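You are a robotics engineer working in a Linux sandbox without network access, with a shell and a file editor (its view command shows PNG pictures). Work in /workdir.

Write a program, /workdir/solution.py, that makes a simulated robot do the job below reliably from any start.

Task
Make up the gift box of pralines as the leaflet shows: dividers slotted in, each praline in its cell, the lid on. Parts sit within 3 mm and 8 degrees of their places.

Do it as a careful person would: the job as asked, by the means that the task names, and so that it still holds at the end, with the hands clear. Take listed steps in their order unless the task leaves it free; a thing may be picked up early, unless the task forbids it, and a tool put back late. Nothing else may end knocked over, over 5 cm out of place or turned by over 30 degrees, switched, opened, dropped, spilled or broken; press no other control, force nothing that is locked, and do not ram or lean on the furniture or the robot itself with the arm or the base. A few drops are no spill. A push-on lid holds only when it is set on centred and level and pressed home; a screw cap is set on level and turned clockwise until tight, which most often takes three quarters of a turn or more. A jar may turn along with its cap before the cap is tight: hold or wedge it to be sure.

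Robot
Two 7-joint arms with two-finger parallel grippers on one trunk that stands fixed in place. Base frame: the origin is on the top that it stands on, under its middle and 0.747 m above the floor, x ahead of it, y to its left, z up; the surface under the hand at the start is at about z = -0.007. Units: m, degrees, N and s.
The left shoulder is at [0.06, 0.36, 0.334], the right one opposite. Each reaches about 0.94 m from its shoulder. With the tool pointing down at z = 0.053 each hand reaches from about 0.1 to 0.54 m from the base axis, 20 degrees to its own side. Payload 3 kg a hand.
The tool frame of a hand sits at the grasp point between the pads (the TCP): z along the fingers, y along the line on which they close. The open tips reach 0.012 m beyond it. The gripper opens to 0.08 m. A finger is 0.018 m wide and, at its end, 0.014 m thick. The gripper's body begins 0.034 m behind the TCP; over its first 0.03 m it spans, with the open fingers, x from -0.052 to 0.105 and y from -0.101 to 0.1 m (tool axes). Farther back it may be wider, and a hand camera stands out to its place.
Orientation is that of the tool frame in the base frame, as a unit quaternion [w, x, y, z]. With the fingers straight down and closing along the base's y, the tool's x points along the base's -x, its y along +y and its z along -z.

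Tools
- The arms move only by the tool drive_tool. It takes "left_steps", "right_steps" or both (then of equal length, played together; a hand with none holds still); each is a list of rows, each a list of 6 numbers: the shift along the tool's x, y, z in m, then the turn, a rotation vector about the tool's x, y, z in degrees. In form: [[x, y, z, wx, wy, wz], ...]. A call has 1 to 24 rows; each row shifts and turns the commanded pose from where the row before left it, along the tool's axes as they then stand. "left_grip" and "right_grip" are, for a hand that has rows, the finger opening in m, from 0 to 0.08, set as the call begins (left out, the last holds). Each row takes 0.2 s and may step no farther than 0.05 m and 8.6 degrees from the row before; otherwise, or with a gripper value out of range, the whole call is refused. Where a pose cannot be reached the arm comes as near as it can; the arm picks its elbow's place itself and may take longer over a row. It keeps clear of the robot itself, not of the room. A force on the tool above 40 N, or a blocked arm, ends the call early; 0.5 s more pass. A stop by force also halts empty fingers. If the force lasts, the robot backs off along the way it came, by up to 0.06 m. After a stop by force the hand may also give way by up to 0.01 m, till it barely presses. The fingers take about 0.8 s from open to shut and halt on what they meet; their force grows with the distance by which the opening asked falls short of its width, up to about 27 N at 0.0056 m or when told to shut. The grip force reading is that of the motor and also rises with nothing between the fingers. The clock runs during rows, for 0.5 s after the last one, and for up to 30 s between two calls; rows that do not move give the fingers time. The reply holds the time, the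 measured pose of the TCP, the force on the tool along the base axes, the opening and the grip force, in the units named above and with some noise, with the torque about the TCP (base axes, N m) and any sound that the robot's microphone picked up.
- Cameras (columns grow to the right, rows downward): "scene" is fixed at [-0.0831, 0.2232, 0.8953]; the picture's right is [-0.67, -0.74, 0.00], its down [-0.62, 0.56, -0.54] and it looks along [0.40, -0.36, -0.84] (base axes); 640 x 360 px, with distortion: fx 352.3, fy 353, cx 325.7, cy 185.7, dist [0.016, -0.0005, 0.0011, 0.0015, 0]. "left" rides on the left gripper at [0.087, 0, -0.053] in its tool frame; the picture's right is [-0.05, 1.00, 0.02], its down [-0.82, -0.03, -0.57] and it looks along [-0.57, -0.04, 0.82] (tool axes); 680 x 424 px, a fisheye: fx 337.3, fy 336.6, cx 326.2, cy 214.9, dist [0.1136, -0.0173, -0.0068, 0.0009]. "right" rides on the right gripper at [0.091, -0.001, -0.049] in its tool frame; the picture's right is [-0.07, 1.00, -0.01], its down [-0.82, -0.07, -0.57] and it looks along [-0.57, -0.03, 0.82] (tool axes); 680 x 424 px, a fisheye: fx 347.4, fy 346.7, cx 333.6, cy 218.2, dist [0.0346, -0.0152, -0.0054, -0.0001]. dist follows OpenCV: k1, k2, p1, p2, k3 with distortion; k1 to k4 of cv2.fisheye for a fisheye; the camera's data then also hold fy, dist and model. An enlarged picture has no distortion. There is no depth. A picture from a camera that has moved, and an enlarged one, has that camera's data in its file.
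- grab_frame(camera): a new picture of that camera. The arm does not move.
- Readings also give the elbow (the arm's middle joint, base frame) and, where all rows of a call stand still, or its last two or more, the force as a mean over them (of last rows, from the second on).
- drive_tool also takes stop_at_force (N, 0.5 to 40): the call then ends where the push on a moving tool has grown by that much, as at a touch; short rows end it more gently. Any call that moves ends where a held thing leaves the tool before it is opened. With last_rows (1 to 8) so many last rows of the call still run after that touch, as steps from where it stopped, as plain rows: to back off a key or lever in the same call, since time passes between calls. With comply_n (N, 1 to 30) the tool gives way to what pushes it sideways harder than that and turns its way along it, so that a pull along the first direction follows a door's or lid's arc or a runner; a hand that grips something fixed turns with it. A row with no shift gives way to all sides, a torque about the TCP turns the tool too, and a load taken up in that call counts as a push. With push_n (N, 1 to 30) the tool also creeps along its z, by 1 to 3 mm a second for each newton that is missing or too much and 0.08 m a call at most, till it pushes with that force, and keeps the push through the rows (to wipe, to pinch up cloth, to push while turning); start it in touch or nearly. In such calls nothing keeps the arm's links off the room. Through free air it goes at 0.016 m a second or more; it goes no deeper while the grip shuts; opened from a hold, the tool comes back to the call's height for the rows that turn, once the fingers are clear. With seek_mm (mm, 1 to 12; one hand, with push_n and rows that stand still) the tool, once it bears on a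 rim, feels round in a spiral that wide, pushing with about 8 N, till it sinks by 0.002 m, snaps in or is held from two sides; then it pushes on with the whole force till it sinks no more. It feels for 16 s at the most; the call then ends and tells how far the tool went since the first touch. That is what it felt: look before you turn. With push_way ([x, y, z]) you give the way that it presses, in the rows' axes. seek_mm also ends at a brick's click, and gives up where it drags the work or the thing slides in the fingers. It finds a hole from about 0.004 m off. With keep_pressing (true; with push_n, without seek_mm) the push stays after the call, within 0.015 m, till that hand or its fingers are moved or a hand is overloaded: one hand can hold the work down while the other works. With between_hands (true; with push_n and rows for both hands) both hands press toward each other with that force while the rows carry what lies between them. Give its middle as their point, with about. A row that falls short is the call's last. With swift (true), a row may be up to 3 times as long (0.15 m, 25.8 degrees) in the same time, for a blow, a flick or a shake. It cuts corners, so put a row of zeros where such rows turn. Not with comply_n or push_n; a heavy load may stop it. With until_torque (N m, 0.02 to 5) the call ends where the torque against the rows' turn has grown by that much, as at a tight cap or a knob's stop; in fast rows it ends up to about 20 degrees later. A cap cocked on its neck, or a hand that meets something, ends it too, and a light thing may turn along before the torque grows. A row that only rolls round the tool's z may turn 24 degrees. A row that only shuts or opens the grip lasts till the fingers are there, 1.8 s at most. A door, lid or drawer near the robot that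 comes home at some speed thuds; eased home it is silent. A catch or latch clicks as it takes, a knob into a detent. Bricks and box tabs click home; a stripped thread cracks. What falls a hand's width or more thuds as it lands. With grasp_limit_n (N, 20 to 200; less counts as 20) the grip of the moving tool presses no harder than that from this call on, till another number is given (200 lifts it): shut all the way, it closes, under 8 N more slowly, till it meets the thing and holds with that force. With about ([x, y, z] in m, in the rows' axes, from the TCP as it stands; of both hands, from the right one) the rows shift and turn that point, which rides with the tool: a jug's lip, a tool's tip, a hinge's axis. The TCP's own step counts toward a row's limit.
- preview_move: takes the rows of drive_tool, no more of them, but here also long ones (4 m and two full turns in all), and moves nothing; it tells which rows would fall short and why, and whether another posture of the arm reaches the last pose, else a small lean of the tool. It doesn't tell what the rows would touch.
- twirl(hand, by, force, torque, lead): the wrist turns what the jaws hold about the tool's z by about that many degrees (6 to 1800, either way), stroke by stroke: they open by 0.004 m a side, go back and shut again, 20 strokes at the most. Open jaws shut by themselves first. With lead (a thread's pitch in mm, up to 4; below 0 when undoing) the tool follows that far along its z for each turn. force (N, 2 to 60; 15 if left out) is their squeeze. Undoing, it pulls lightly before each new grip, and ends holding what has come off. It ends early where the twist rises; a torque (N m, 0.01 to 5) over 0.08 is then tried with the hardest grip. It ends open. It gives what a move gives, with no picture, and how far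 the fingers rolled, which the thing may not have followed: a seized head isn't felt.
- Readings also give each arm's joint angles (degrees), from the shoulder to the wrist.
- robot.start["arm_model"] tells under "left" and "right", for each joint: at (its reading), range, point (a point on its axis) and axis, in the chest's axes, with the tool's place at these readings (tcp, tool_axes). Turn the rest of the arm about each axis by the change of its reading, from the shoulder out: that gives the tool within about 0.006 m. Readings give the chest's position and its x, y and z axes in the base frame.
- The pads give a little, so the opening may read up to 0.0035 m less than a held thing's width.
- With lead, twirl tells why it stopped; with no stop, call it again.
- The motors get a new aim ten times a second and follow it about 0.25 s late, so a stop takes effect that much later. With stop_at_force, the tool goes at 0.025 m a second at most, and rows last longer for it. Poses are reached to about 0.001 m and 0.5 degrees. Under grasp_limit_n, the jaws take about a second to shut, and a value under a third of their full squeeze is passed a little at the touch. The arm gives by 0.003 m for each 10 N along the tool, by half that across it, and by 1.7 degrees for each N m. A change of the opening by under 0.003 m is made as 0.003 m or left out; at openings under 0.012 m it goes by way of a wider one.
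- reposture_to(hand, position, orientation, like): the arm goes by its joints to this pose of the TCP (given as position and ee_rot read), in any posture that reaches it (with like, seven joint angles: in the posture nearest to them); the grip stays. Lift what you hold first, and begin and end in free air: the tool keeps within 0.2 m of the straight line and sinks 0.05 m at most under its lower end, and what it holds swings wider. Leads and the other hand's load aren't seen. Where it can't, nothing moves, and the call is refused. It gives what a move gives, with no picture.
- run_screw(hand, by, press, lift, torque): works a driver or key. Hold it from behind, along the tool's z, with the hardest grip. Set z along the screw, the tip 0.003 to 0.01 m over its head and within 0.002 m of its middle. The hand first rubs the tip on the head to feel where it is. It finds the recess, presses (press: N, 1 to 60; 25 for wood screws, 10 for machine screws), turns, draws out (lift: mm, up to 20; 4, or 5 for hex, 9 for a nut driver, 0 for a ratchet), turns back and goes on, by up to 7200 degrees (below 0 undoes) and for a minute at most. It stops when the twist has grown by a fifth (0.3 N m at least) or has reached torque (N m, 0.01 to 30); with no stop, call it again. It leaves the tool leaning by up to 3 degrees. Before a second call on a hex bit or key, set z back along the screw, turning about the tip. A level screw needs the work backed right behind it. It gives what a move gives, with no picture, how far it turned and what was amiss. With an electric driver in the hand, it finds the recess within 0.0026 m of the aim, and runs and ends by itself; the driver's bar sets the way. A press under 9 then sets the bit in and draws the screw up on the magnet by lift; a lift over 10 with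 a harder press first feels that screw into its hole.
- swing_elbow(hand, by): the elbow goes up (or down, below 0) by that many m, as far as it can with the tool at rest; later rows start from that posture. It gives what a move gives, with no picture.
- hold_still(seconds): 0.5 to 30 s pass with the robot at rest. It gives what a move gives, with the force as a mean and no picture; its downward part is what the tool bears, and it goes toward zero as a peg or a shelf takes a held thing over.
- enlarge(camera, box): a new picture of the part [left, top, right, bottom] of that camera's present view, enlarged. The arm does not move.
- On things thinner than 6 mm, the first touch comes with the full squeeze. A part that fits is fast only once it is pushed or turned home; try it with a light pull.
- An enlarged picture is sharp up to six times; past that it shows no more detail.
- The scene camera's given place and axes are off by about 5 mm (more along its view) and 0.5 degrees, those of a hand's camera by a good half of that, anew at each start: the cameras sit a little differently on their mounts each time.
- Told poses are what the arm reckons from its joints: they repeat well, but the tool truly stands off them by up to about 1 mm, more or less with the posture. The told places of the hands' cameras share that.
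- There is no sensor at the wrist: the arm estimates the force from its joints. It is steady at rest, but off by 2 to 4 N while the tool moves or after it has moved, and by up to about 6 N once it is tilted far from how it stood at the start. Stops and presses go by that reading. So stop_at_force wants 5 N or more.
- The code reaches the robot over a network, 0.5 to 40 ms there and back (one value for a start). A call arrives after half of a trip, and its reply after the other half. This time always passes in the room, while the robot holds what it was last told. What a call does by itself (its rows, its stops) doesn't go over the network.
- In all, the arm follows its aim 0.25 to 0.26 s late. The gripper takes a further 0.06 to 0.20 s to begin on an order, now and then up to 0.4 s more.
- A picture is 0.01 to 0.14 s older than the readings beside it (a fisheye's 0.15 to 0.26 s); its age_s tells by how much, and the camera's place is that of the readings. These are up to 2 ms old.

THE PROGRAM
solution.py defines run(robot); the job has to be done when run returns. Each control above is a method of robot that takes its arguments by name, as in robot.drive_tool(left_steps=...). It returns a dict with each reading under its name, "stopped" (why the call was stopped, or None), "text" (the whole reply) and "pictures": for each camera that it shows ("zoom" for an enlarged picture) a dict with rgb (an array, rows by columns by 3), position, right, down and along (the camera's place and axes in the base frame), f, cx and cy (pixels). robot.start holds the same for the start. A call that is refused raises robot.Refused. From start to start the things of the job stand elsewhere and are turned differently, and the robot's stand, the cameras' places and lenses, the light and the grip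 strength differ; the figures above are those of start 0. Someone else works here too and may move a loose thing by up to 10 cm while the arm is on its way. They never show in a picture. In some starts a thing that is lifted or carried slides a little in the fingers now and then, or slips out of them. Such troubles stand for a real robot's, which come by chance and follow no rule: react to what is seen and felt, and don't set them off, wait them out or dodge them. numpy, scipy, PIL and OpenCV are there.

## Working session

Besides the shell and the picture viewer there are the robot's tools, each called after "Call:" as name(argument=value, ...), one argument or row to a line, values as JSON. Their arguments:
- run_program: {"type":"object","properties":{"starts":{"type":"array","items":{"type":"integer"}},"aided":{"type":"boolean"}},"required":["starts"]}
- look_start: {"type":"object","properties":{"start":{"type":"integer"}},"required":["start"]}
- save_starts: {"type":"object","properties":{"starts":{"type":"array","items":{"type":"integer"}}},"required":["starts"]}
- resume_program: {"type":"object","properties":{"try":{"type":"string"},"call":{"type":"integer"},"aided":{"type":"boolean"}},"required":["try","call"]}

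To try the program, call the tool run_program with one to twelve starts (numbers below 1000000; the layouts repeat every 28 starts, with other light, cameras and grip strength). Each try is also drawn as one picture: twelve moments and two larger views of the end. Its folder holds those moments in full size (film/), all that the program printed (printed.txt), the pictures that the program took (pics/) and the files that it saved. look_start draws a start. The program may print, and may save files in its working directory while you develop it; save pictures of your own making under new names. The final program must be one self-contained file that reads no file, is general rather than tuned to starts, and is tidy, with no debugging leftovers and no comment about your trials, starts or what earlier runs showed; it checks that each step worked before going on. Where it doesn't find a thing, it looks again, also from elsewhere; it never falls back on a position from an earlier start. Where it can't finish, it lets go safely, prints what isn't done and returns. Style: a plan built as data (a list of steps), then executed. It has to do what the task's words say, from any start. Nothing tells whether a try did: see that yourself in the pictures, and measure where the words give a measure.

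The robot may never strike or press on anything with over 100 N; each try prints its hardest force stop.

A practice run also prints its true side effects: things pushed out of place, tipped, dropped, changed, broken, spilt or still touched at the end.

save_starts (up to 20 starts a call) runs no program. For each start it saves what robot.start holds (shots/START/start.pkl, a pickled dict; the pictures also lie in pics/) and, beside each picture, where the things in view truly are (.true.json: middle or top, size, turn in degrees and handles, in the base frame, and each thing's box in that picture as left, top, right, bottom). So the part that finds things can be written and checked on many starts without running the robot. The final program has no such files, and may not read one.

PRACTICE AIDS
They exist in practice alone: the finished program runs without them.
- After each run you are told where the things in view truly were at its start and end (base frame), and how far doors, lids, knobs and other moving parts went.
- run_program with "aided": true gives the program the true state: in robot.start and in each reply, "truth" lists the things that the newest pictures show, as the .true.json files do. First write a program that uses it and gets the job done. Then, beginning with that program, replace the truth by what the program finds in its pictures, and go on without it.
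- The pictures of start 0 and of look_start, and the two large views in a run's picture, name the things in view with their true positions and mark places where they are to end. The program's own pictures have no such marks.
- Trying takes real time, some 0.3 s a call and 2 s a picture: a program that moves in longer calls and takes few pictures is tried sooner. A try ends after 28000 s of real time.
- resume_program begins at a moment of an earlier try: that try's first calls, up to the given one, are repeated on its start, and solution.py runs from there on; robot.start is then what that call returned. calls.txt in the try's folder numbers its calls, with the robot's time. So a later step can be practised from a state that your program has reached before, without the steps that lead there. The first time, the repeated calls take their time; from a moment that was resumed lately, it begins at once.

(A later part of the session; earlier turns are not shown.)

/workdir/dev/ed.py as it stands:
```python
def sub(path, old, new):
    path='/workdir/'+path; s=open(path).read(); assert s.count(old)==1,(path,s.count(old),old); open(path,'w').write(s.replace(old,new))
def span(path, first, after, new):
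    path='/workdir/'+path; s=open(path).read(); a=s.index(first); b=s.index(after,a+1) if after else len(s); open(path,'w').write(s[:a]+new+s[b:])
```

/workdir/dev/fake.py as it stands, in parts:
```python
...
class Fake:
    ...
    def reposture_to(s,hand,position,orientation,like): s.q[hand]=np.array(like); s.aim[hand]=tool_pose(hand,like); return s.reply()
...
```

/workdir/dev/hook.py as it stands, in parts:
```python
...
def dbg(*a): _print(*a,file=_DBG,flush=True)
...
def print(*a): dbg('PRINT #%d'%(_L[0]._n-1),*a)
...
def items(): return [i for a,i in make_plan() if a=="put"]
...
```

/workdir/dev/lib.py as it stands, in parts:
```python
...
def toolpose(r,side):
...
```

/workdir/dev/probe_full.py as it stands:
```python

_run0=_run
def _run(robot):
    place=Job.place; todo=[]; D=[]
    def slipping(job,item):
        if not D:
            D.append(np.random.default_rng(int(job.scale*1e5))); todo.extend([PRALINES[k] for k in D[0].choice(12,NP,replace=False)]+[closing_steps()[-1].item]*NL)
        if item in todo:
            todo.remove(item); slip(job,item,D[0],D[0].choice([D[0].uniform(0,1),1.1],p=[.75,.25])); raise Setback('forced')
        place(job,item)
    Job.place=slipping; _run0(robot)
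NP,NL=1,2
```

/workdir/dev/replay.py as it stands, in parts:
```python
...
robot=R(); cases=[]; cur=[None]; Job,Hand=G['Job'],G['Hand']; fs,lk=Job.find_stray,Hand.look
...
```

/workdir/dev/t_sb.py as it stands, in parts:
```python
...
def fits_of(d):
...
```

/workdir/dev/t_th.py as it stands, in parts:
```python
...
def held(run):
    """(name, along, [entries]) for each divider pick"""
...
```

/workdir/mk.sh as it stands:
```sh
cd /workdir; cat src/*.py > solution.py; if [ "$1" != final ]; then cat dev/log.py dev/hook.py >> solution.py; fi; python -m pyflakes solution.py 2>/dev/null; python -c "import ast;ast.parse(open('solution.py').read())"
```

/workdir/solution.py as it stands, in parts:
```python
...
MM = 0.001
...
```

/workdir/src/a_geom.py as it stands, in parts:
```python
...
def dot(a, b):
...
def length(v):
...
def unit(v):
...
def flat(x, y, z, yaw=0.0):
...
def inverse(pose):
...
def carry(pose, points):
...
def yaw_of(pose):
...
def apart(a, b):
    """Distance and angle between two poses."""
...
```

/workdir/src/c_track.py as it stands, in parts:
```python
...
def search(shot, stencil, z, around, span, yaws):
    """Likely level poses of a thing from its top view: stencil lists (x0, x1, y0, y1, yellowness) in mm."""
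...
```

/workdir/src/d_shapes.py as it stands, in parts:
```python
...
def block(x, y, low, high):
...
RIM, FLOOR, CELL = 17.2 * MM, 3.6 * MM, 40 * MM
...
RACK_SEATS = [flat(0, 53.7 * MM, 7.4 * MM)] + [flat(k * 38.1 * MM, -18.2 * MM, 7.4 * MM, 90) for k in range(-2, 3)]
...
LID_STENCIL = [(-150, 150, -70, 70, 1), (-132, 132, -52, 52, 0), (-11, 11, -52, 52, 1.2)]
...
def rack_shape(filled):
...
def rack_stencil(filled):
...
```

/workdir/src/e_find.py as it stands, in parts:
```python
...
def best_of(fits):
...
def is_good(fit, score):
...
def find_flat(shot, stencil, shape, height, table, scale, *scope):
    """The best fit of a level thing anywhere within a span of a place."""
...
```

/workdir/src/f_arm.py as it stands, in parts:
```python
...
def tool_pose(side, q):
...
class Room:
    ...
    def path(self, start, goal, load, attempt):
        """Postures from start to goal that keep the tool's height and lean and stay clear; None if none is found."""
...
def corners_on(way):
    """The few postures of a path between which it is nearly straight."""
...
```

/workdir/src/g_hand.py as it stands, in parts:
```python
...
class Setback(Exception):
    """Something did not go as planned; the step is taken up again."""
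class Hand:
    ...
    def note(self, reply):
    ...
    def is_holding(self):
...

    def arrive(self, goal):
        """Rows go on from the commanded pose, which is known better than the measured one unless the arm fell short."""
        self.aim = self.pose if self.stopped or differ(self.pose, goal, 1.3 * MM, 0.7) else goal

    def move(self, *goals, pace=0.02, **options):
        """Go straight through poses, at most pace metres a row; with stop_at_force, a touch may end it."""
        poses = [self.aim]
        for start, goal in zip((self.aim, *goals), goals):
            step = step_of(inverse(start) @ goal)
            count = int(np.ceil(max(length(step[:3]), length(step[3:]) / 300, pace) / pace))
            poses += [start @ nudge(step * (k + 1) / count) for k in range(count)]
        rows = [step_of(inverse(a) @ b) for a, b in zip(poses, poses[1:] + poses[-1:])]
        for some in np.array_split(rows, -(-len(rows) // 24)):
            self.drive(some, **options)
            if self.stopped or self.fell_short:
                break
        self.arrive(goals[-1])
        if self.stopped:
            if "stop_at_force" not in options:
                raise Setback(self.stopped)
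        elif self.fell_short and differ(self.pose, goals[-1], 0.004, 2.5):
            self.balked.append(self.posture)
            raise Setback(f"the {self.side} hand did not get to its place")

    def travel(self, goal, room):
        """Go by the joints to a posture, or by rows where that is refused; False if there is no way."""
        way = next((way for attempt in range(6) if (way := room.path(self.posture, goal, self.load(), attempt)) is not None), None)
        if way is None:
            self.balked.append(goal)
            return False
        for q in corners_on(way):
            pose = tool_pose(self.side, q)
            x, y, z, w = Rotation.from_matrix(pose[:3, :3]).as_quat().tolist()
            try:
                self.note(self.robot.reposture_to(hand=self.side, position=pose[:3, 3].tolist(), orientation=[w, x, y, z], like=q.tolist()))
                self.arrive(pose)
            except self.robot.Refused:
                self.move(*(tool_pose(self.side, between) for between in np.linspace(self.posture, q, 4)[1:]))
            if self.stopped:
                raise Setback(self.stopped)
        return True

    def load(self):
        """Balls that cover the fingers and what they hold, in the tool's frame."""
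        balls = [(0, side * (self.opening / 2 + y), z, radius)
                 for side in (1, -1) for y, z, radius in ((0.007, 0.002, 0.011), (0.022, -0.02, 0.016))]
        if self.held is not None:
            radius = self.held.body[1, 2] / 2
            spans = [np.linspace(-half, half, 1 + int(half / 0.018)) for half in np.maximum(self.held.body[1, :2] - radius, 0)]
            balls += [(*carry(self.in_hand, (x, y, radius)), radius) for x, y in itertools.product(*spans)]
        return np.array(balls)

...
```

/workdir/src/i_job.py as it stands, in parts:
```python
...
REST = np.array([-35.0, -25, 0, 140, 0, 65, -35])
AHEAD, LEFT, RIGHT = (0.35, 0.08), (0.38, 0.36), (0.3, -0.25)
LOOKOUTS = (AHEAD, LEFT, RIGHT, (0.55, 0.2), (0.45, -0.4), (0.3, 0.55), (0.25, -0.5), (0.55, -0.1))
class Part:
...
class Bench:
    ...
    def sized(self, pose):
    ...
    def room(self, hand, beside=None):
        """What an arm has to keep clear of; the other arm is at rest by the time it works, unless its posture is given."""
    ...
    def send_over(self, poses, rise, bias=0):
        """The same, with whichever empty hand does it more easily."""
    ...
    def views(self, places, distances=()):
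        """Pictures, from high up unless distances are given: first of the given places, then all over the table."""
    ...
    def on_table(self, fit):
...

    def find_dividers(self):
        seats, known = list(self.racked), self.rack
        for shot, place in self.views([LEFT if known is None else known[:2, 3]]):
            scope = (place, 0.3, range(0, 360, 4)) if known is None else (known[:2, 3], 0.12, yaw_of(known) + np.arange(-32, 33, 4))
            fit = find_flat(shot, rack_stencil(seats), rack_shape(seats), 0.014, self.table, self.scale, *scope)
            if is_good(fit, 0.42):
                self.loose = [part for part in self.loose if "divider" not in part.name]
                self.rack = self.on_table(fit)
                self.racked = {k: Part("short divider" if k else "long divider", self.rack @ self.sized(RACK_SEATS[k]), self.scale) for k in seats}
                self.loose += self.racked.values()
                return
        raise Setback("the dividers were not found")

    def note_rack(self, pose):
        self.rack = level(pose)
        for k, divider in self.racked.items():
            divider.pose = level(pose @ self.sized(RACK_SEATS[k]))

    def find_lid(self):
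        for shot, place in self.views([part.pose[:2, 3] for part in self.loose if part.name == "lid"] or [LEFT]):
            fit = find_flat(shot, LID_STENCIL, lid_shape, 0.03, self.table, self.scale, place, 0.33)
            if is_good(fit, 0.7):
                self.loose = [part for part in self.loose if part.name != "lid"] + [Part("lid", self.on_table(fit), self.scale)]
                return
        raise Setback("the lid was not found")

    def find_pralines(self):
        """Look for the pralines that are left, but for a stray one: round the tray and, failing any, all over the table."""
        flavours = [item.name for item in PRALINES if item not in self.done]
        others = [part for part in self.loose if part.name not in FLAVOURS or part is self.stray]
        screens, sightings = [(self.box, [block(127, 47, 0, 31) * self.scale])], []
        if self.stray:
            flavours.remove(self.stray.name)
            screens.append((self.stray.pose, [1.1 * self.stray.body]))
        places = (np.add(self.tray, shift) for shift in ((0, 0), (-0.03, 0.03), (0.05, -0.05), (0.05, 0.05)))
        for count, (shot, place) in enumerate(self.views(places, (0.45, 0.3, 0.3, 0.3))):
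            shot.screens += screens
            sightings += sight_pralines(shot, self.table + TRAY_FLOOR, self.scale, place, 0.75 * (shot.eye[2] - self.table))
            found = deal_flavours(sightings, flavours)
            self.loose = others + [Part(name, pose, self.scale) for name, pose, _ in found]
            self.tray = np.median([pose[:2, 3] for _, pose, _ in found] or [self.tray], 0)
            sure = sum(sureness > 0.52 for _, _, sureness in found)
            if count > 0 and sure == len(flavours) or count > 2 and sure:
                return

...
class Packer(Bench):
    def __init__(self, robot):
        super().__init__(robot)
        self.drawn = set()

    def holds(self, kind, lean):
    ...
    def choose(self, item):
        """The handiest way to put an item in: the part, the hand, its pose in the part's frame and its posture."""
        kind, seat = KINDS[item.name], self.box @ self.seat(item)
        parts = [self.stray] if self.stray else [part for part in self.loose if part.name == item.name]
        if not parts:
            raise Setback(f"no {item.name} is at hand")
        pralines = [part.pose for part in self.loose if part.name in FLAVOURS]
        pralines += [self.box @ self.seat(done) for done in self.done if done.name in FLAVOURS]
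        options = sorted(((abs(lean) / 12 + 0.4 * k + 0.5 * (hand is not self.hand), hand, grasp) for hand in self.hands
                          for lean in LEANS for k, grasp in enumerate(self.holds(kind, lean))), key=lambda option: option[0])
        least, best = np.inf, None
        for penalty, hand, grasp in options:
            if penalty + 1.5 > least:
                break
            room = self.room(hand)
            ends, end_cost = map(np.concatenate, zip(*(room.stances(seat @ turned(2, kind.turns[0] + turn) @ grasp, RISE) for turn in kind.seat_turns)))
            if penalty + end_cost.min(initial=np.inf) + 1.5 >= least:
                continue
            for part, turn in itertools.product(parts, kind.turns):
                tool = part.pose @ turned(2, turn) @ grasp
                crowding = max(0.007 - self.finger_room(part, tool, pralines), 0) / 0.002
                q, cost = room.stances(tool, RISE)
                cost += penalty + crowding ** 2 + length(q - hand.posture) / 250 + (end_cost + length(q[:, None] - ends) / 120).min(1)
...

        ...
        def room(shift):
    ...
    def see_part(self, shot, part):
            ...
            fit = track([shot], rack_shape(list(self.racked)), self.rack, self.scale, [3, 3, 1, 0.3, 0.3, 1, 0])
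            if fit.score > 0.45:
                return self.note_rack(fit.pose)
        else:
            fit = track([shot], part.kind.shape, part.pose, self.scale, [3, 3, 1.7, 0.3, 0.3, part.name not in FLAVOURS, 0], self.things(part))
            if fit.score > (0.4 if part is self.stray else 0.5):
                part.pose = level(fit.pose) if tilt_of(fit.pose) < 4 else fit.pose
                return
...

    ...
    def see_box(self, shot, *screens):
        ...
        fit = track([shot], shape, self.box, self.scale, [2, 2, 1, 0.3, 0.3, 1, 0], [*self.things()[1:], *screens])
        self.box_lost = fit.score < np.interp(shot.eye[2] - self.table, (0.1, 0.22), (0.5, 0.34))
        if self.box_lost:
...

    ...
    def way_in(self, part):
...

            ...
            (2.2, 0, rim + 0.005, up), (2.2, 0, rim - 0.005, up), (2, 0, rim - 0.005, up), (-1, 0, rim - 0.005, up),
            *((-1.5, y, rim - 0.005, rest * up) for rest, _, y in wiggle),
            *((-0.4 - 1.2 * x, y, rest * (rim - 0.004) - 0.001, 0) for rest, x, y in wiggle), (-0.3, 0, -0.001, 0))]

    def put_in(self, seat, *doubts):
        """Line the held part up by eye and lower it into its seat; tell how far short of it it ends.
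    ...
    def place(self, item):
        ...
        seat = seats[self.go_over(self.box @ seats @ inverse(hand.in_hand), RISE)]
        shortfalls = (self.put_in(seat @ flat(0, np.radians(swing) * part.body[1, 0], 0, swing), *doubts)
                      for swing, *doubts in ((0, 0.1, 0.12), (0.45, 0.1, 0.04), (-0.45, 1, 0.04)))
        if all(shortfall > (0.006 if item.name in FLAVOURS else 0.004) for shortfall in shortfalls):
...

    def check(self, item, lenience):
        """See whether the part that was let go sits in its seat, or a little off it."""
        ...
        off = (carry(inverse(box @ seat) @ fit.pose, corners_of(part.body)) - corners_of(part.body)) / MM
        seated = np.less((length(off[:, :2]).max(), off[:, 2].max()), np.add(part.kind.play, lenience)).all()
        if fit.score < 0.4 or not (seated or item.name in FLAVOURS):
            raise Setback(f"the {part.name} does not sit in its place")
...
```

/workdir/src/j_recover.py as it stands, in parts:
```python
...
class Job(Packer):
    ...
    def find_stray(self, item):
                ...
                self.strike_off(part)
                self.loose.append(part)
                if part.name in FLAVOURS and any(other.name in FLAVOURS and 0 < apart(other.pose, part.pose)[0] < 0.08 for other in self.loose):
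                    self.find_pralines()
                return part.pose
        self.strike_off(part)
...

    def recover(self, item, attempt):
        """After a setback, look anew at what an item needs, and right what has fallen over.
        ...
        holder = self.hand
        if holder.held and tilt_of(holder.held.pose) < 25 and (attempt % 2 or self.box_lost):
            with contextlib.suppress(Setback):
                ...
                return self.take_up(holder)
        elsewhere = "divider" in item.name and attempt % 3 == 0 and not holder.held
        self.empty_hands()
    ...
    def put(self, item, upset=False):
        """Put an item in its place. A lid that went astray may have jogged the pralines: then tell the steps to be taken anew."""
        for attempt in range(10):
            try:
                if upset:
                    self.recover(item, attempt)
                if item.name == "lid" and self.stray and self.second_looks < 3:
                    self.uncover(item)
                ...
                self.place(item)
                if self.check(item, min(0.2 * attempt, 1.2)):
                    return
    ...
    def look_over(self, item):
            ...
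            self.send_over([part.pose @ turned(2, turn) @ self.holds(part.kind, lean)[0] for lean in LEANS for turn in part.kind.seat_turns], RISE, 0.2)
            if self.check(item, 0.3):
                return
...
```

```bash
cd /workdir; python dev/judge.py 050_start224 | cut -c1-50; cat > dev/t1.py <<'E'
from lib import *
for d,a,b in (('050_start240',272,292),('050_start229',212,221)):
  L,P=load('runs/'+d)
  print(' | '.join('%d %s %.1f %.1f%s'%(n,name[:3],r['right_opening']*1e3,r['right_finger_force'],' S'*bool(r['stopped'])) for n,name,kw,r in L if a<=n<=b and 'right_opening' in r))
E
python dev/t1.py; cat dev/ov.py | head -n 3 | cut -c1-200; python dev/ov.py 050_start224 2 600 0 0 680 424 61 63
```

```text
050_start224 scale 1.041 ['1.0413'] lo:NONE sh:NON
272 rep 34.0 0.1 | 273 dri 34.0 0.1 | 275 dri 34.0 0.0 | 277 dri 34.0 0.1 | 278 dri 26.3 0.0 | 279 dri 24.1 3.7 | 280 dri 24.1 3.7 S | 281 hol 24.1 3.5 | 282 dri 24.1 3.4 | 283 rep 24.1 4.2 S | 284 hol 24.1 3.9 | 285 dri 24.1 4.2 | 286 rep 24.1 3.4 | 287 rep 24.1 3.8 | 288 rep 24.1 3.7 S | 289 hol 24.1 4.2 | 290 dri 24.1 3.7 | 291 rep 24.1 3.6 | 292 dri 24.1 3.7
212 dri 35.0 0.1 | 214 dri 35.0 0.1 | 216 dri 35.0 0.1 | 217 dri 26.9 0.1 | 218 dri 24.6 3.1 | 219 dri 24.6 3.6 S | 220 hol 24.6 3.8 | 221 dri 24.6 3.1
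"""ov.py run cols width x0 y0 x1 y1 calls... : crops with the logged fits drawn -> v/a.png"""
from lib import *
def fits_of(run):
```

View /workdir/v/a.png

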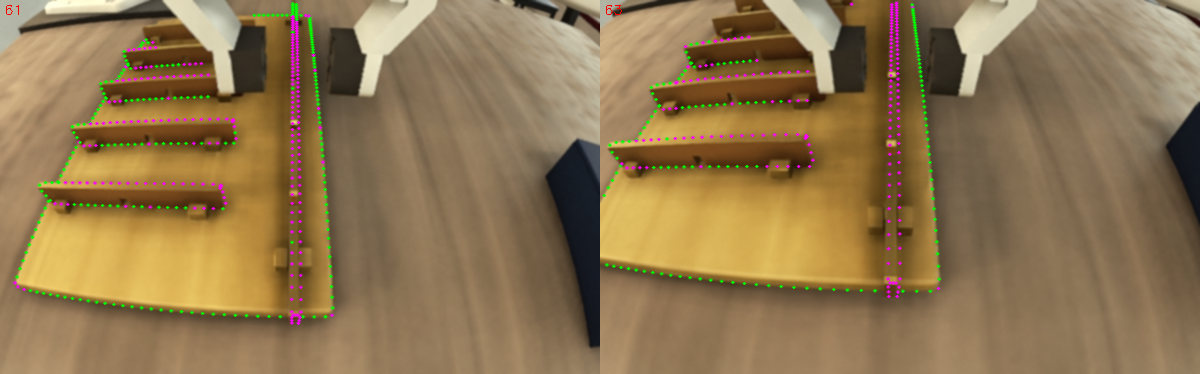

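```bash
cd /workdir; cat > dev/t_marg.py <<'E'
import glob,re,collections,numpy as np,sys
S=collections.defaultdict(lambda:collections.defaultdict(list)); B=collections.defaultdict(list)
for d in sorted(sum((glob.glob('runs/'+p+'_*') for p in sys.argv[1:]),[])):
    Ls=open(d+'/dbg.txt',errors='ignore').read().split('\n'); item='';st=d.split('start')[1]
    for i,l in enumerate(Ls):
        if m:=re.match(r'#\d+ (pick|look_over) (\w+)',l): item=m[2] if m[2] in('long','short','lid') else 'pral'
        if m:=re.match(r'\s+#\d+ (good\? )?(\w+) .*score ([\d.]+) share ([\d.]+)',l):
            k=m[2]+('?' if m[1] else '' if m[2] in('calibrate',) else ' '+item)
            if m[2] in('sight_pralines','see_held','measured') or k.startswith('find_box '): continue
            if 'not where it was' in Ls[i+1] or 'does not sit' in Ls[i+1]: B[k].append((float(m[3]),st))
            else: S[k][st].append(float(m[3]))
for k in sorted(S):
    mins=sorted((min(v) if '?' not in k else max(v),s) for s,v in S[k].items())
    print('%-16s n%d med %.2f low'%(k,len(mins),mins[len(mins)//2][0]),' '.join('%.2f(%s)'%m for m in mins[:5]),'| refused',' '.join('%.2f(%s)'%m for m in sorted(set(B[k]))[::-1][:7]))
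E
python dev/t_marg.py '04[2367]' 050 | cut -c1-210; grep -n "def is_good" -A3 src/*.py; sed -n '/^def track(/,/^def /p' src/c_track.py | head -n 50
```

```text
calibrate        n56 med 0.90 low 0.82(186) 0.84(216) 0.84(66) 0.85(97) 0.86(160) | refused 
check lid        n34 med 0.84 low 0.77(61) 0.78(197) 0.78(57) 0.78(68) 0.80(200) | refused 
check long       n55 med 0.82 low 0.58(214) 0.64(183) 0.65(223) 0.68(68) 0.70(57) | refused 0.81(90)
check pral       n45 med 0.60 low 0.44(197) 0.49(64) 0.49(72) 0.51(214) 0.52(73) | refused 
check short      n55 med 0.71 low 0.51(214) 0.56(160) 0.58(73) 0.60(51) 0.62(235) | refused 0.70(69) 0.63(60)
find_box?        n56 med 0.84 low 0.76(224) 0.78(66) 0.80(209) 0.80(241) 0.80(51) | refused 
find_dividers?   n56 med 0.70 low 0.60(168) 0.61(224) 0.61(66) 0.62(103) 0.62(58) | refused 
find_lid?        n56 med 0.88 low 0.74(60) 0.75(222) 0.78(103) 0.80(61) 0.80(90) | refused 
find_stray lid   n1 med 0.21 low 0.21(97) | refused 
find_stray long  n2 med 0.65 low 0.50(90) 0.65(69) | refused 
find_stray pral  n1 med 0.35 low 0.35(57) | refused 
find_stray short n4 med 0.43 low 0.00(69) 0.01(65) 0.43(73) 0.50(60) | refused 
see_box lid      n34 med 0.81 low 0.68(97) 0.74(87) 0.75(206) 0.76(203) 0.76(220) | refused 
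see_box long     n55 med 0.74 low 0.53(214) 0.63(168) 0.63(223) 0.66(60) 0.66(68) | refused 
see_box pral     n45 med 0.68 low 0.56(70) 0.58(211) 0.58(72) 0.59(74) 0.60(51) | refused 
see_box short    n55 med 0.66 low 0.45(160) 0.52(168) 0.54(60) 0.56(178) 0.56(74) | refused 
see_part lid     n34 med 0.91 low 0.67(60) 0.78(87) 0.83(64) 0.84(222) 0.85(51) | refused 0.12(51) 0.03(197)
see_part long    n56 med 0.65 low 0.43(183) 0.46(224) 0.46(74) 0.47(60) 0.49(168) | refused 0.45(224) 0.44(224) 0.41(224)
see_part pral    n45 med 0.68 low 0.48(197) 0.56(97) 0.57(200) 0.59(203) 0.61(206) | refused 0.23(221) 0.20(66) 0.15(230) 0.14(64) 0.13(103) 0.10(203) 0.07(236)
see_part short   n55 med 0.66 low 0.42(168) 0.46(160) 0.48(73) 0.50(214) 0.51(149) | refused 0.32(168) 0.30(168)
survey?          n56 med 0.62 low 0.54(203) 0.54(73) 0.55(160) 0.55(49) 0.56(227) | refused 
src/e_find.py:11:def is_good(fit, score):
src/e_find.py-12-    return fit.score > score and fit.share > 0.6
src/e_find.py-13-
src/e_find.py-14-
def track(shots, shape, pose, scale, slack, screens=()):
    """Fit a shape near a pose; slack is the doubt in its shift (mm), its turn (degrees) and its scale."""
    slack, move = np.multiply(slack, [MM, MM, MM, 1, 1, 1, 1]), np.zeros(7)

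    def placed(points, more=0):
        step = (move + more) * slack
        return carry(pose @ nudge(step), points * scale * (1 + step[6]))

    for stage in range(3):
        drawn = [shape(carry(inverse(pose @ nudge(move * slack)), shot.eye) / scale) for shot in shots]
        seen = [pieces[shot.sees(placed(pieces[:, :3]), screens)] for shot, pieces in zip(shots, drawn)]
        traces = [Trace(shot, pieces, placed) for shot, pieces in zip(shots, seen) if len(pieces) > 7]
        if not traces:
            return Fit(pose, scale, 0.0, 0.0)
        if stage == 0:
            move = likeliest_move(traces)
            continue
        rates, strength, offsets = map(np.concatenate, zip(*(trace.profiles() for trace in traces)))
        change = np.zeros(7)
        for width in (3.0, 2.5, 2.0, 1.5, 1.2, 1.2)[stage - 1:]:
            support = strength * np.exp(-0.5 * ((offsets - (rates @ change)[:, None]) / width) ** 2)
            weights, found = support.max(1), offsets[np.arange(len(rates)), support.argmax(1)]
            stiffness = rates.T @ (0.3 * weights[:, None] * rates) + np.eye(7)
            change = np.linalg.solve(stiffness, rates.T @ (0.3 * weights * found) - move)
        move = move + change
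    return Fit(pose @ nudge(move * slack), scale * (1 + move[6] * slack[6]), weights.mean(), len(rates) / sum(map(len, drawn)))


def search(shot, stencil, z, around, span, yaws):
```

```bash
cd /workdir/dev; python - <<'E'
from ed import *
sub('src/g_hand.py','''    def arrive(self, goal):''','''    def false_alarm(self):
        """A call may end on a light grip being reported lost, although it holds."""
        return "left the tool" in (self.stopped or "") and self.is_holding()

    def arrive(self, goal):''')
sub('src/g_hand.py','''    def move(self, *goals, pace=0.02, **options):''','''    def move(self, *goals, pace=0.02, patience=5, **options):''')
sub('src/g_hand.py','''        self.arrive(goals[-1])
        if self.stopped:
''','''        self.arrive(goals[-1])
        if patience and self.false_alarm():
            reached = np.argmin([apart(self.pose, pose)[0] for pose in poses[:-1]])
            self.move(*poses[reached + 1:], pace=1.1 * pace, patience=patience - 1, **options)
        elif self.stopped:
''')
span('src/g_hand.py','''    def travel(self, goal, room):''','''    def load(self):''','''    def reposture(self, q):
        """Go by the joints to a posture nearby, or by rows where that is refused."""
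        pose = tool_pose(self.side, q)
        x, y, z, w = Rotation.from_matrix(pose[:3, :3]).as_quat().tolist()
        try:
            self.note(self.robot.reposture_to(hand=self.side, position=pose[:3, 3].tolist(), orientation=[w, x, y, z], like=q.tolist()))
            self.arrive(pose)
        except self.robot.Refused:
            self.move(*(tool_pose(self.side, between) for between in np.linspace(self.posture, q, 4)[1:]))

    def travel(self, goal, room):
        """Go to a posture; False if there is no way."""
        way = next((way for attempt in range(6) if (way := room.path(self.posture, goal, self.load(), attempt)) is not None), None)
        if way is None:
            self.balked.append(goal)
            return False
        for q in corners_on(way):
            for _ in range(6):
                self.reposture(q)
                if not self.false_alarm():
                    break
            if self.stopped or self.held and not self.is_holding():
                raise Setback(self.stopped or f"the {self.held.name} slipped out")
        return True

''')
# searches
span('src/i_job.py','''    def find_dividers(self):''','''    def note_rack(''','''    def seek(self, name, place, finder, mark):
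        """The level pose of the first find that passes a mark; failing that, of the best in all views if it comes near it."""
        fits = []
        for shot, middle in self.views([place]):
            fit = finder(shot, middle)
            fits += [fit] * int(is_good(fit, 0.7 * mark))
            if is_good(fit, mark):
                break
        if not fits:
            raise Setback(f"the {name} was not found")
        return self.on_table(best_of(fits))

    def find_dividers(self):
        seats, known = list(self.racked), self.rack

        def finder(shot, place):
            scope = (place, 0.3, range(0, 360, 4)) if known is None else (known[:2, 3], 0.12, yaw_of(known) + np.arange(-32, 33, 4))
            return find_flat(shot, rack_stencil(seats), rack_shape(seats), 0.014, self.table, self.scale, *scope)

        self.rack = self.seek("rack", LEFT if known is None else known[:2, 3], finder, 0.45)
        self.racked = {k: Part("short divider" if k else "long divider", self.rack @ self.sized(RACK_SEATS[k]), self.scale) for k in seats}
        self.loose = [part for part in self.loose if "divider" not in part.name] + list(self.racked.values())

''')
span('src/i_job.py','''    def find_lid(self):''','''    def find_pralines(''','''    def find_lid(self):
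        def finder(shot, place):
            shot.screens.append((self.box, [FULL_BOX * self.scale]))
            return find_flat(shot, LID_STENCIL, lid_shape, 0.03, self.table, self.scale, place, 0.33)

        pose = self.seek("lid", next((part.pose[:2, 3] for part in self.loose if part.name == "lid"), LEFT), finder, 0.7)
        self.loose = [part for part in self.loose if part.name != "lid"] + [Part("lid", pose, self.scale)]

''')
sub('src/i_job.py','''[(self.box, [block(127, 47, 0, 31) * self.scale])], []''','''[(self.box, [FULL_BOX * self.scale])], []''')
sub('src/i_job.py','''AHEAD, LEFT, RIGHT = ''','''FULL_BOX = block(127, 47, 0, 31)
AHEAD, LEFT, RIGHT = ''')
# local checks
sub('src/i_job.py','''        self.drawn = set()
''','''        self.drawn, self.attempt = set(), 0

    def shows(self, fit, mark):
        """Whether a fit shows a thing where it is expected; as the light may be poor, the mark sinks from attempt to attempt."""
        return fit.score > mark * (1 - 0.05 * self.attempt)
''')
sub('src/i_job.py','''            if fit.score > 0.45:
''','''            if self.shows(fit, 0.38):
''')
sub('src/i_job.py','''            if fit.score > (0.4 if part is self.stray else 0.5):
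''','''            if self.shows(fit, 0.43):
''')
sub('src/i_job.py','''        self.box_lost = fit.score < np.interp(shot.eye[2] - self.table, (0.1, 0.22), (0.5, 0.34))''','''        self.box_lost = not self.shows(fit, np.interp(shot.eye[2] - self.table, (0.1, 0.22), (0.5, 0.34)))''')
sub('src/i_job.py','''    def check(self, item, lenience):''','''    def check(self, item):''')
sub('src/i_job.py','''np.add(part.kind.play, lenience)).all()
        if fit.score < 0.4 or not''','''np.add(part.kind.play, min(0.2 * self.attempt, 1.2))).all()
        if not self.shows(fit, 0.4) or not''')
sub('src/j_recover.py','''    def recover(self, item, attempt):''','''    def recover(self, item):''')
sub('src/j_recover.py','''(attempt % 2 or''','''(self.attempt % 2 or''')
sub('src/j_recover.py','''and attempt % 3 == 0''','''and self.attempt % 3 == 0''')
sub('src/j_recover.py','''        for attempt in range(10):
            try:
                if upset:
                    self.recover(item, attempt)''','''        for attempt in range(10):
            self.attempt = attempt
            try:
                if upset:
                    self.recover(item)''')
sub('src/j_recover.py','''self.check(item, min(0.2 * attempt, 1.2))''','''self.check(item)''')
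sub('src/j_recover.py','''        self.loose.append(part)
        try:
            self.send_over([part.pose''','''        self.loose.append(part)
        self.attempt = 1
        try:
            self.send_over([part.pose''')
sub('src/j_recover.py','''self.check(item, 0.3)''','''self.check(item)''')
E
cd ..; cat dev/resume.py dev/probe_full.py > /tmp/p.py; mv /tmp/p.py dev/probe_full.py; grep -c "def slip" dev/probe_full.py; sed -n '/^def best_of/,/^def find_leaflet/p' src/e_find.py | head -n 24; cat dev/replay.py | head -n 4 | cut -c1-200; sh dev/d.sh 050_start236 148 163 110;  python dev/calls.py 050_start236 152 163 | cut -c1-135 | grep -v grab
```

```text
2
def best_of(fits):
    return max(fits, key=merit_of, default=Fit(None, 1.0, 0.0, 0.0))


def is_good(fit, score):
    return fit.score > score and fit.share > 0.6


def likely_poses(shot, stencil, z, around, span, yaws=range(0, 180, 4), count=3):
    poses = []
    for _, x, y, yaw in search(shot, stencil, z, around, span, yaws):
        if all(differ(flat(x, y, z, yaw), other, 0.02, 15) for other in poses):
            poses.append(flat(x, y, z, yaw))
    return poses[:count]


def find_flat(shot, stencil, shape, height, table, scale, *scope):
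    """The best fit of a level thing anywhere within a span of a place."""
    return best_of(track([shot], shape, raised(guess, -height), scale, [4, 4, 4, 0.3, 0.3, 2, 0.02])
                   for guess in likely_poses(shot, stencil, table + height, *scope))


def find_leaflet(shot, table):
"""replay.py RUNDIRNAME: replays a try and saves the state and the views of each find_stray"""
import os; os.environ['OMP_NUM_THREADS']=os.environ['OPENBLAS_NUM_THREADS']='1'
import sys,pickle,tempfile; sys.path.insert(0,'/workdir/dev')
from off import load,rgb
 #149 see_held [ 0.3 0. -1.2 -180. 0.1 -0. ] score 0.61 share 0.32
 #149 see_held [ 0.3 0. -1.6 -180. 0.1 -1.6] score 0.61 share 0.32
 #149 see_box p [273.2 17.9 -1.7] yaw 20.49 tilt [-0.25 -0.14] s 0.9964 score 0.73 share 0.73
#152 put_in cpu 22
 #153 see_held [ 0.3 -0. -1.5 180. -0. -0. ] score 0.61 share 0.32
 #153 see_held [ 0.3 -0.1 -5.8 -179.7 0. 10.8] score 0.70 share 0.34
 #153 see_box p [273.9 15.6 -1.8] yaw 21.25 tilt [-0.09 0.16] s 0.9964 score 0.78 share 0.86
 #155 see_held [ 0.3 -0.1 -6. 179.7 -0. -10.8] score 0.56 share 0.34
 #155 see_held [ 0.2 -0. -6.3 179.6 0. -11.4] score 0.57 share 0.34
#157 put_in cpu 23
 #158 see_held [ 0.5 -0.1 -5.9 179.7 -0. -10.8] score 0.65 share 0.34
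 #158 see_held [ -0.7 -0.1 -9.3 179.1 0. -18.5] score 0.67 share 0.36
 #158 see_box p [274.3 16. -1.7] yaw 21.21 tilt [-0.13 0.07] s 0.9964 score 0.76 share 0.83
 #160 see_held [ 0.7 -0.1 -5.6 179.7 -0. -10.8] score 0.51 share 0.34
 #160 see_held [ 0. -0.1 -7. -179.5 0. 13.9] score 0.50 share 0.34
!! #162 place: the short divider did not go down into its place
PRINT #162 Setback with the short divider: the short divider did not go down into its place.
#163 recover short divider cpu 23
152 drive r 5 [ -0.2  -0.  -38.3  -0.6   0.6  -0.3] {} -> [241.4 -13.4  61.5] F [ 0.  0. -2.] o 0.0027  
154 drive r 6 [  4.1   0.1  27.6  -0.1 -13.7  -0.8] {} -> [242.6 -14.8  34.3] F [-1.  1. -2.] o 0.0027  
156 drive r 23 [ 5.3 -1.  11.8  0.   5.6 -0. ] {'force': 13} -> [242.7 -14.2  27.2] F [0. 0. 2.] o 0.0027 stopped in row 7 (right hand)
157 drive r 4 [ -5.5  -0.2 -29.5   0.2   6.8   0.9] {} -> [242.8 -13.5  53.8] F [-1. -0. -3.] o 0.0027  
159 drive r 4 [ 3.  -0.2 19.3  0.  -7.2  0. ] {} -> [242.8 -13.4  34.4] F [ 0.  1. -0.] o 0.0027  
161 drive r 23 [ 5.  -1.  11.4  0.   5.7  0. ] {'force': 13} -> [243.2 -14.4  25.3] F [-5. -0.  7.] o 0.0027  
162 drive r 22 [-0.2  1.  10.3  0.   1.3 -0. ] {'force': 13} -> [243.4 -13.   23.2] F [-0. -2.  2.] o 0.0027 stopped in row 15 (right h
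163 hold_ r 0  {'conds': 0.5} -> [243.4 -13.   23.2] F [-0. -1.  1.] o 0.0027  
```

```bash
cd /workdir; cat > dev/t_first.py <<'E'
from lib import *
import re
from t_sb import fits_of
ok=[]
for d in sorted(sum((glob.glob('runs/'+p+'_*') for p in sys.argv[1:]),[])):
    T=open(d+'/dbg.txt',errors='ignore').read(); L,P=load(d); F=fits_of(d)
    for m in re.finditer(r'#(\d+) pick short divider(.*?)(?=#\d+ (pick|recover))',T,re.S):
        puts=[int(x) for x in re.findall(r'#(\d+) put_in',m[2])]; lean=re.search(r'(left|right) .* lean (\S+)',m[2])
        if not puts: continue
        a=puts[0]; end=puts[1] if len(puts)>1 else a+7; s=lean[1]
        fb=[f for f in F if a<=f[0]<a+4 and f[1]=='see_box']
        if not fb: continue
        n=a+3; tr=L[n][3].get('truth') or []; b=[t for t in tr if 'long praline box' in t['name']]; tool=toolpose(L[n-1][3],s)
        dv=min([t for t in tr if 'short gold' in t['name']],key=lambda t:length(np.array(t['centre'])-tool[:3,3]),default=None)
        if not b or not dv: continue
        B=flat(*b[0]['centre'],yaw_of(fb[-1][5][0])); sc=fb[-1][3]; p=carry(inverse(B),dv['centre'])*1e3; k=round(p[0]/CELL/1e3/sc); ex=p[0]-k*CELL*1e3*sc
        calls=[e for e in L[a+4:end] if e[1]=='drive_tool' and 'stop_at_force' in e[2]]
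        row=(ex,float(lean[2]),len(puts)>1); ok.append(row)
        if len(puts)>1: print(d[5:],a,len(puts),s[0],'lean',lean[2],'k',k,'ex %.1f'%ex,'eye %.0f'%(fb[-1][6][2,3]*1e3),len(fb),'|',' '.join('z%.1f F%s %s'%((c[3][s+'_position'][2]-tool[2,3])*1e3,np.round(c[3][s+'_force']).astype(int).tolist(),(c[3]['stopped'] or '')[11:17]) for c in calls))
ok=np.array(ok); print(len(ok),ok[:,2].sum(),[(l,int((ok[:,1]==l).sum()),int(ok[ok[:,1]==l,2].sum())) for l in np.unique(ok[:,1]).tolist()],'ex sd',ok[ok[:,2]==0,0].std())
E
python dev/t_first.py 047 050 | head -c 3500
```

```text
047_start197 91 3 l lean -0 k -2 ex 0.2 eye 85 2 | z-13.0 F[-2, -1, 1] row 23
047_start214 97 3 r lean -0 k -1 ex -18.9 eye 70 2 | z-8.8 F[-2, -2, 5] row 16
047_start214 255 3 l lean -0 k -1 ex -0.2 eye 78 2 | z-10.9 F[1, -1, 5]  z-16.2 F[1, -1, 0] row 20
047_start221 114 2 r lean -10 k 2 ex 0.1 eye 65 2 | z-12.7 F[0, -2, 9]  z-15.3 F[0, 1, 1] row 15
050_start227 112 2 r lean 22 k -2 ex -1.0 eye 110 2 | z-13.1 F[-1, 2, 3]  z-16.6 F[-3, 0, 4] row 11
050_start230 139 2 r lean -0 k 2 ex 0.1 eye 79 2 | z-13.0 F[0, -1, 12]  z-14.7 F[0, 0, 2] row 11
050_start236 146 3 r lean -0 k -1 ex 0.1 eye 80 2 | z-11.0 F[1, -1, 3]  z-15.0 F[0, 1, 0] row 16
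050_start236 279 2 l lean -0 k -1 ex -0.3 eye 84 2 | z-12.3 F[0, 4, 11]  z-12.3 F[1, 1, 1] row 9 
050_start238 210 3 r lean -18 k 0 ex -1.9 eye 77 1 | z-12.2 F[-1, 0, 3]  z-14.5 F[-1, -1, 2] row 17
119 9.0 [(-18.0, 4, 1), (-10.0, 9, 1), (-0.0, 42, 6), (12.0, 19, 0), (22.0, 25, 1), (32.0, 16, 0), (42.0, 3, 0), (50.0, 1, 0)] ex sd 0.6114100652798468
```

```bash
cd /workdir; cat > dev/t_los.py <<'E'
from lib import *
import re
from t_sb import fits_of
R=[]
for d in sorted(sum((glob.glob('runs/'+p+'_*') for p in sys.argv[1:]),[])):
    T=open(d+'/dbg.txt',errors='ignore').read(); L,P=load(d); F=fits_of(d)
    for m in re.finditer(r'#(\d+) pick short divider(.*?)(?=#\d+ (pick|recover))',T,re.S):
        puts=[int(x) for x in re.findall(r'#(\d+) put_in',m[2])]; lean=re.search(r'(left|right) .* lean (\S+)',m[2])
        if not puts: continue
        a=puts[0]; s=lean[1]
        fb=[f for f in F if a<=f[0]<a+4 and f[1]=='see_box']; fh=[f for f in F if a<=f[0]<a+4 and f[1]=='see_held']
        if not fb or len(fh)<4: continue
        n=a+3; tr=L[n][3].get('truth') or []; b=[t for t in tr if 'long praline box' in t['name']]; tool=toolpose(L[n-1][3],s)
        dv=min([t for t in tr if 'short gold' in t['name']],key=lambda t:length(np.array(t['centre'])-tool[:3,3]),default=None)
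        if not b or not dv: continue
        u=unit((np.array(dv['centre'])-tool[:3,3])*[1,1,0]); u=fb[-1][5][0][:3,1]*np.sign(fb[-1][5][0][:3,1]@u); cam=np.sign((fb[-1][6][:3,3]-tool[:3,3])@u)
        e=[((f[5][0][:3,3]-b[0]['centre'])@u*1e3*cam,(f[5][0][2,3]-b[0]['foot_top_z'][0])*1e3) for f in (fb[0],fb[-1])]
        R.append((float(lean[2]),len(puts)>1,cam,*e[0],*e[1],(np.array(dv['centre'])-b[0]['centre'])@u*1e3*cam,int(d.split('start')[1])))
R=np.array(R); np.set_printoptions(precision=1)
for l in np.unique(R[:,0]):
  for c in (1,-1):
    r=R[(R[:,0]==l)&(R[:,2]==c)]
    if len(r): print(l,c,len(r),int(r[:,1].sum()),np.median(r[:,3:8],0),r[:,3:8].std(0))
print(R[R[:,1]>0])
E
python dev/t_los.py 047 050 | head -c 3000; grep -nE "^(LONG|SHORT|CELL|RIM|FLOOR|BOX_SIDES|FLANGE)|CELL, " src/*.py | cut -c1-200
```

```text
-18.0 1 2 0 [ 0.4  0.2  0.4  0.2 -2.3] [0.1 0.1 0.1 0.1 0.3]
-18.0 -1 2 1 [-0.4  0.2 -0.4  0.2 -3.9] [0.4 0.4 0.4 0.4 0.2]
-10.0 1 4 1 [-0.  -0.1  0.1 -0.1 -2.2] [0.3 0.3 0.3 0.5 0.4]
-10.0 -1 5 0 [ 0.3  0.1  0.2  0.1 -2.3] [0.3 0.4 0.5 0.4 0.4]
-0.0 1 36 4 [ 0.4  0.   0.2 -0.2 -0.9] [0.4 0.5 0.4 0.6 1. ]
-0.0 -1 6 2 [-0.1 -0.1 -0.2  0.2 -2.2] [0.6 0.5 0.5 0.5 0.3]
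12.0 1 19 0 [ 0.4  0.5  0.3  0.1 -0.7] [0.6 0.5 0.6 0.5 0.8]
22.0 1 25 1 [ 0.2  0.6  0.2  0.8 -0.9] [0.5 0.5 0.5 0.4 0.9]
32.0 1 16 0 [ 0.3  0.7  0.3  0.6 -0.4] [0.5 0.5 0.5 0.4 0.6]
42.0 1 3 0 [0.1 0.2 0.7 0.5 0. ] [0.2 0.4 0.4 0.5 0.5]
50.0 1 1 0 [-0.   0.6  0.8  0.4 -2. ] [0. 0. 0. 0. 0.]
[[ -0.    1.    1.    0.2  -0.3   0.1  -0.5  -2.1 197. ]
 [ -0.    1.    1.   -0.1   0.5  -0.4   0.4  -2.8 214. ]
 [ -0.    1.   -1.    1.1   0.    1.1   0.6  -2.3 214. ]
 [-10.    1.    1.   -0.2   0.2  -0.    0.4  -3.  221. ]
 [ 22.    1.    1.    0.7   0.6   0.8   0.7   1.6 227. ]
 [ -0.    1.    1.    1.2   0.3   0.7   0.   -1.9 230. ]
 [ -0.    1.   -1.    0.2  -0.7  -0.2  -0.7  -2.1 236. ]
 [ -0.    1.    1.    1.    0.1   0.1  -0.3  -2.9 236. ]
 [-18.    1.   -1.   -0.8  -0.2  -0.8  -0.2  -4.2 238. ]]
src/d_shapes.py:12:RIM, FLOOR, CELL = 17.2 * MM, 3.6 * MM, 40 * MM
src/d_shapes.py:13:FLANGE, WALL = block(130.6, 50.7, 0, 3.5), block(126.5, 46.6, 3.5, 16.7)
src/d_shapes.py:14:BOX_SIDES = both_ways(np.array([[[120, -46, 3], [126, 46, 16.5]], [[-126, 40, 3], [126, 46, 16.5]]]) * MM)
src/d_shapes.py:16:LONG, SHORT = block(123.15, 1.5, 0, 13.3), block(43.25, 1.5, 0, 13.3)
src/h_plan.py:24:DIVIDERS = [Item("long divider", (0, 0, FLOOR, 0)), *(Item("short divider", (k * CELL, 0, FLOOR, 90)) for k in (-2, 2, -1, 1, 0))]
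src/h_plan.py:25:PRALINES = [Item(flavour, ((row.index(flavour) - 2.5) * CELL, (0.5 - k) * CELL, FLOOR, 0))
src/i_job.py:129:            heights, guesses = [], [fit.pose @ frame((k * CELL, 0, 0)) for k in (0, 1, -1)]
src/i_job.py:439:            self.box = self.make_room("box", self.box, [flat(x * CELL, 0, FLOOR, 90) for x in (-2.5, 2.5)])
```

```bash
cd /workdir; cat > dev/t1.py <<'E'
from lib import *
from t_sb import fits_of
for d,a,s in (('047_start197',91,'left'),('047_start214',97,'right'),('047_start214',255,'left'),('047_start221',114,'right'),('050_start227',112,'right'),('050_start230',139,'right'),('050_start236',146,'right'),('050_start236',279,'left'),('050_start238',210,'right')):
    L,P=load('runs/'+d); F=fits_of('runs/'+d); out=[]
    for n in sorted({f[0] for f in F if a+2<f[0]<a+9 and f[1]=='see_held'}):
        f=[f for f in F if f[0]==n and f[1]=='see_held'][-1]; T=inverse(f[7])@f[5][0]; out.append('%.1f'%np.degrees(np.arctan2(-T[2,0],-T[0,0])))
    tq=[]
    for n in (a+2,a+4,a+5):
        r=L[n][3]
        if s+'_force' in r: T=toolpose(r,s); y=T[:3,1]; tq.append('Fz %.1f M %.2f'%(r[s+'_force'][2],np.dot(r[s+'_torque'],y)))
    print(d,a,'far end up by',out,tq)
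E
python dev/t1.py
```

```text
047_start197 91 far end up by ['-179.3', '-177.7', '-176.6'] ['Fz -0.5 M -0.10', 'Fz 1.0 M -0.20', 'Fz 0.2 M -0.26']
047_start214 97 far end up by ['-179.5', '179.6', '-179.5'] ['Fz 1.1 M 0.10', 'Fz 5.1 M 0.23', 'Fz -1.3 M -0.05']
047_start214 255 far end up by ['177.2', '177.6'] ['Fz 0.9 M 0.03', 'Fz 4.7 M -0.34', 'Fz 0.5 M 0.11']
047_start221 114 far end up by ['168.8', '174.5'] ['Fz -0.9 M -0.02', 'Fz 9.0 M -0.18', 'Fz 0.9 M 0.14']
050_start227 112 far end up by ['-154.7', '-151.4'] ['Fz 0.6 M -0.17', 'Fz 3.2 M -0.17', 'Fz 4.5 M -0.17']
050_start230 139 far end up by ['179.1', '-173.0'] ['Fz 1.4 M 0.03', 'Fz 11.5 M -0.34', 'Fz 1.9 M 0.08']
050_start236 146 far end up by ['-179.0', '173.1'] ['Fz -0.8 M 0.12', 'Fz 2.9 M -0.21', 'Fz 0.0 M 0.10']
050_start236 279 far end up by ['180.0', '-171.6'] ['Fz 0.0 M -0.09', 'Fz 10.8 M -0.29', 'Fz 1.4 M -0.09']
050_start238 210 far end up by ['158.6', '159.4'] ['Fz 2.0 M 0.25', 'Fz 3.1 M 0.03', 'Fz 1.7 M 0.02']
```

```bash
cd /workdir; python dev/t_first.py 042 043 | head -c 2200; ls -d src_bak*; for b in src_bak_04[2-5]; do sed -n '/heel, up =/,/^    def put_in/p' $b/i_job.py; done 2>/dev/null | head -n 8
```

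```text
042_start50 150 3 r lean -0 k 2 ex 0.0 eye 81 2 | z-12.8 F[1, 0, -1]  z-19.1 F[0, 0, 0] row 10
043_start57 171 2 l lean 22 k 1 ex -0.5 eye 124 2 | z-13.2 F[-1, -1, 1]  z-21.8 F[-1, -1, -1] row 11
043_start65 106 3 r lean -0 k 2 ex 0.9 eye 78 2 | z-11.6 F[0, -2, -1]  z-10.7 F[0, -3, 2] row 5 
043_start68 80 2 r lean -0 k -2 ex -0.5 eye 79 2 | z-11.2 F[-1, 1, 0]  z-10.6 F[-2, -1, -1] row 6 
043_start70 209 3 r lean -18 k 0 ex -0.9 eye 52 2 | z-12.7 F[1, -1, 2]  z-12.3 F[1, -2, 0] row 10
043_start73 130 3 r lean -10 k -1 ex -0.7 eye 62 2 | z-15.5 F[-2, -1, 4] row 19
043_start73 243 2 l lean -0 k -1 ex -0.8 eye 76 2 | z-12.8 F[0, 0, 0]  z-12.8 F[0, 0, 1] row 4 
120 7.0 [(-18.0, 2, 1), (-10.0, 6, 1), (-0.0, 42, 4), (12.0, 20, 0), (22.0, 28, 1), (32.0, 15, 0), (42.0, 6, 0), (50.0, 1, 0)] ex sd 0.5968300560916475
src_bak_029
src_bak_039
src_bak_043
src_bak_046
        heel, up = frame((part.body[0, 0], 0, 0)), 7 if part.name == "short divider" else 3.5
        return [frame((shift * MM, 0, height)) @ heel @ turned(1, -lean) @ inverse(heel) for shift, height, lean in (
            (2.2, rim + 0.005, up), (2.2, rim - 0.005, up), (2, rim - 0.005, up), (-0.5, rim - 0.005, up),
            (-1, rim - 0.005, 0), (-0.5, -0.001, 0))]

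    def put_in(self, seat, *doubts):
```

```bash
cd /workdir/dev; python - <<'E'
from ed import *
sub('src/i_job.py','''            *((-1.5, y, rim - 0.005, rest * up) for rest, _, y in wiggle),
            *((-0.4 - 1.2 * x, y, rest * (rim - 0.004) - 0.001, 0) for rest, x, y in wiggle), (-0.3, 0, -0.001, 0))]''','''            (-1.3, 0, rim - 0.005, 0.75 * up), *((0.9 * rest - 2.2, y, rim - 0.005, 0.72 * up * rest ** 0.6) for rest, _, y in wiggle),
            *((-1 - 1.2 * x, y, rest * (rim - 0.004) - 0.001, 0) for rest, x, y in wiggle), (-1, 0, -0.001, 0))]''')
sub('src/i_job.py','''(self.put_in(seat @ flat(0, np.radians(swing) * part.body[1, 0], 0, swing), *doubts)
                      for swing, *doubts in ((0, 0.1, 0.12), (0.45, 0.1, 0.04), (-0.45, 1, 0.04)))''','''(self.put_in(seat @ flat(0, side * 0.9 * MM, 0, side * 0.45), *doubts)
                      for side, *doubts in ((0, 0.1, 0.12), (1, 0.1, 0.04), (-1, 1, 0.04)))''')
sub('src/i_job.py','''        options = sorted(((abs(lean) / 12 +''','''        best_lean = 14 if item.name == "short divider" else 0
        options = sorted(((abs(lean - best_lean) / 12 +''')
E
cd ..; sh mk.sh; cat dev/probe_full.py >> solution.py; cat > dev/names.py <<'E'
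"""undefined global names in solution.py"""
import builtins,symtable,runpy,os,tempfile
src=open('/workdir/solution.py').read(); os.chdir(tempfile.mkdtemp()); G=runpy.run_path('/workdir/solution.py')
def walk(t):
    for s in t.get_symbols():
        if s.is_global() and s.is_referenced() and s.get_name() not in G and not hasattr(builtins,s.get_name()): print('UNDEFINED',s.get_name(),'in',t.get_name())
    for c in t.get_children(): walk(c)
walk(symtable.symtable(src,'s','exec'))
E
python dev/names.py; timeout 500 python dev/fake.py 3 18 13 2>&1 | tail -n 4 | cut -c1-200
```

```text
UNDEFINED k in top
UNDEFINED seat in top
UNDEFINED side in top
UNDEFINED balls in top
UNDEFINED flavour in top
UNDEFINED row in top
           ~~~~~~~~~~~~~~~~~~~~~~~~~~~~~~~~~~~~~~~~~~~~~~~~~~~~~~~^^
    raise self._value
TypeError: Packer.check() takes 2 positional arguments but 3 were given
```

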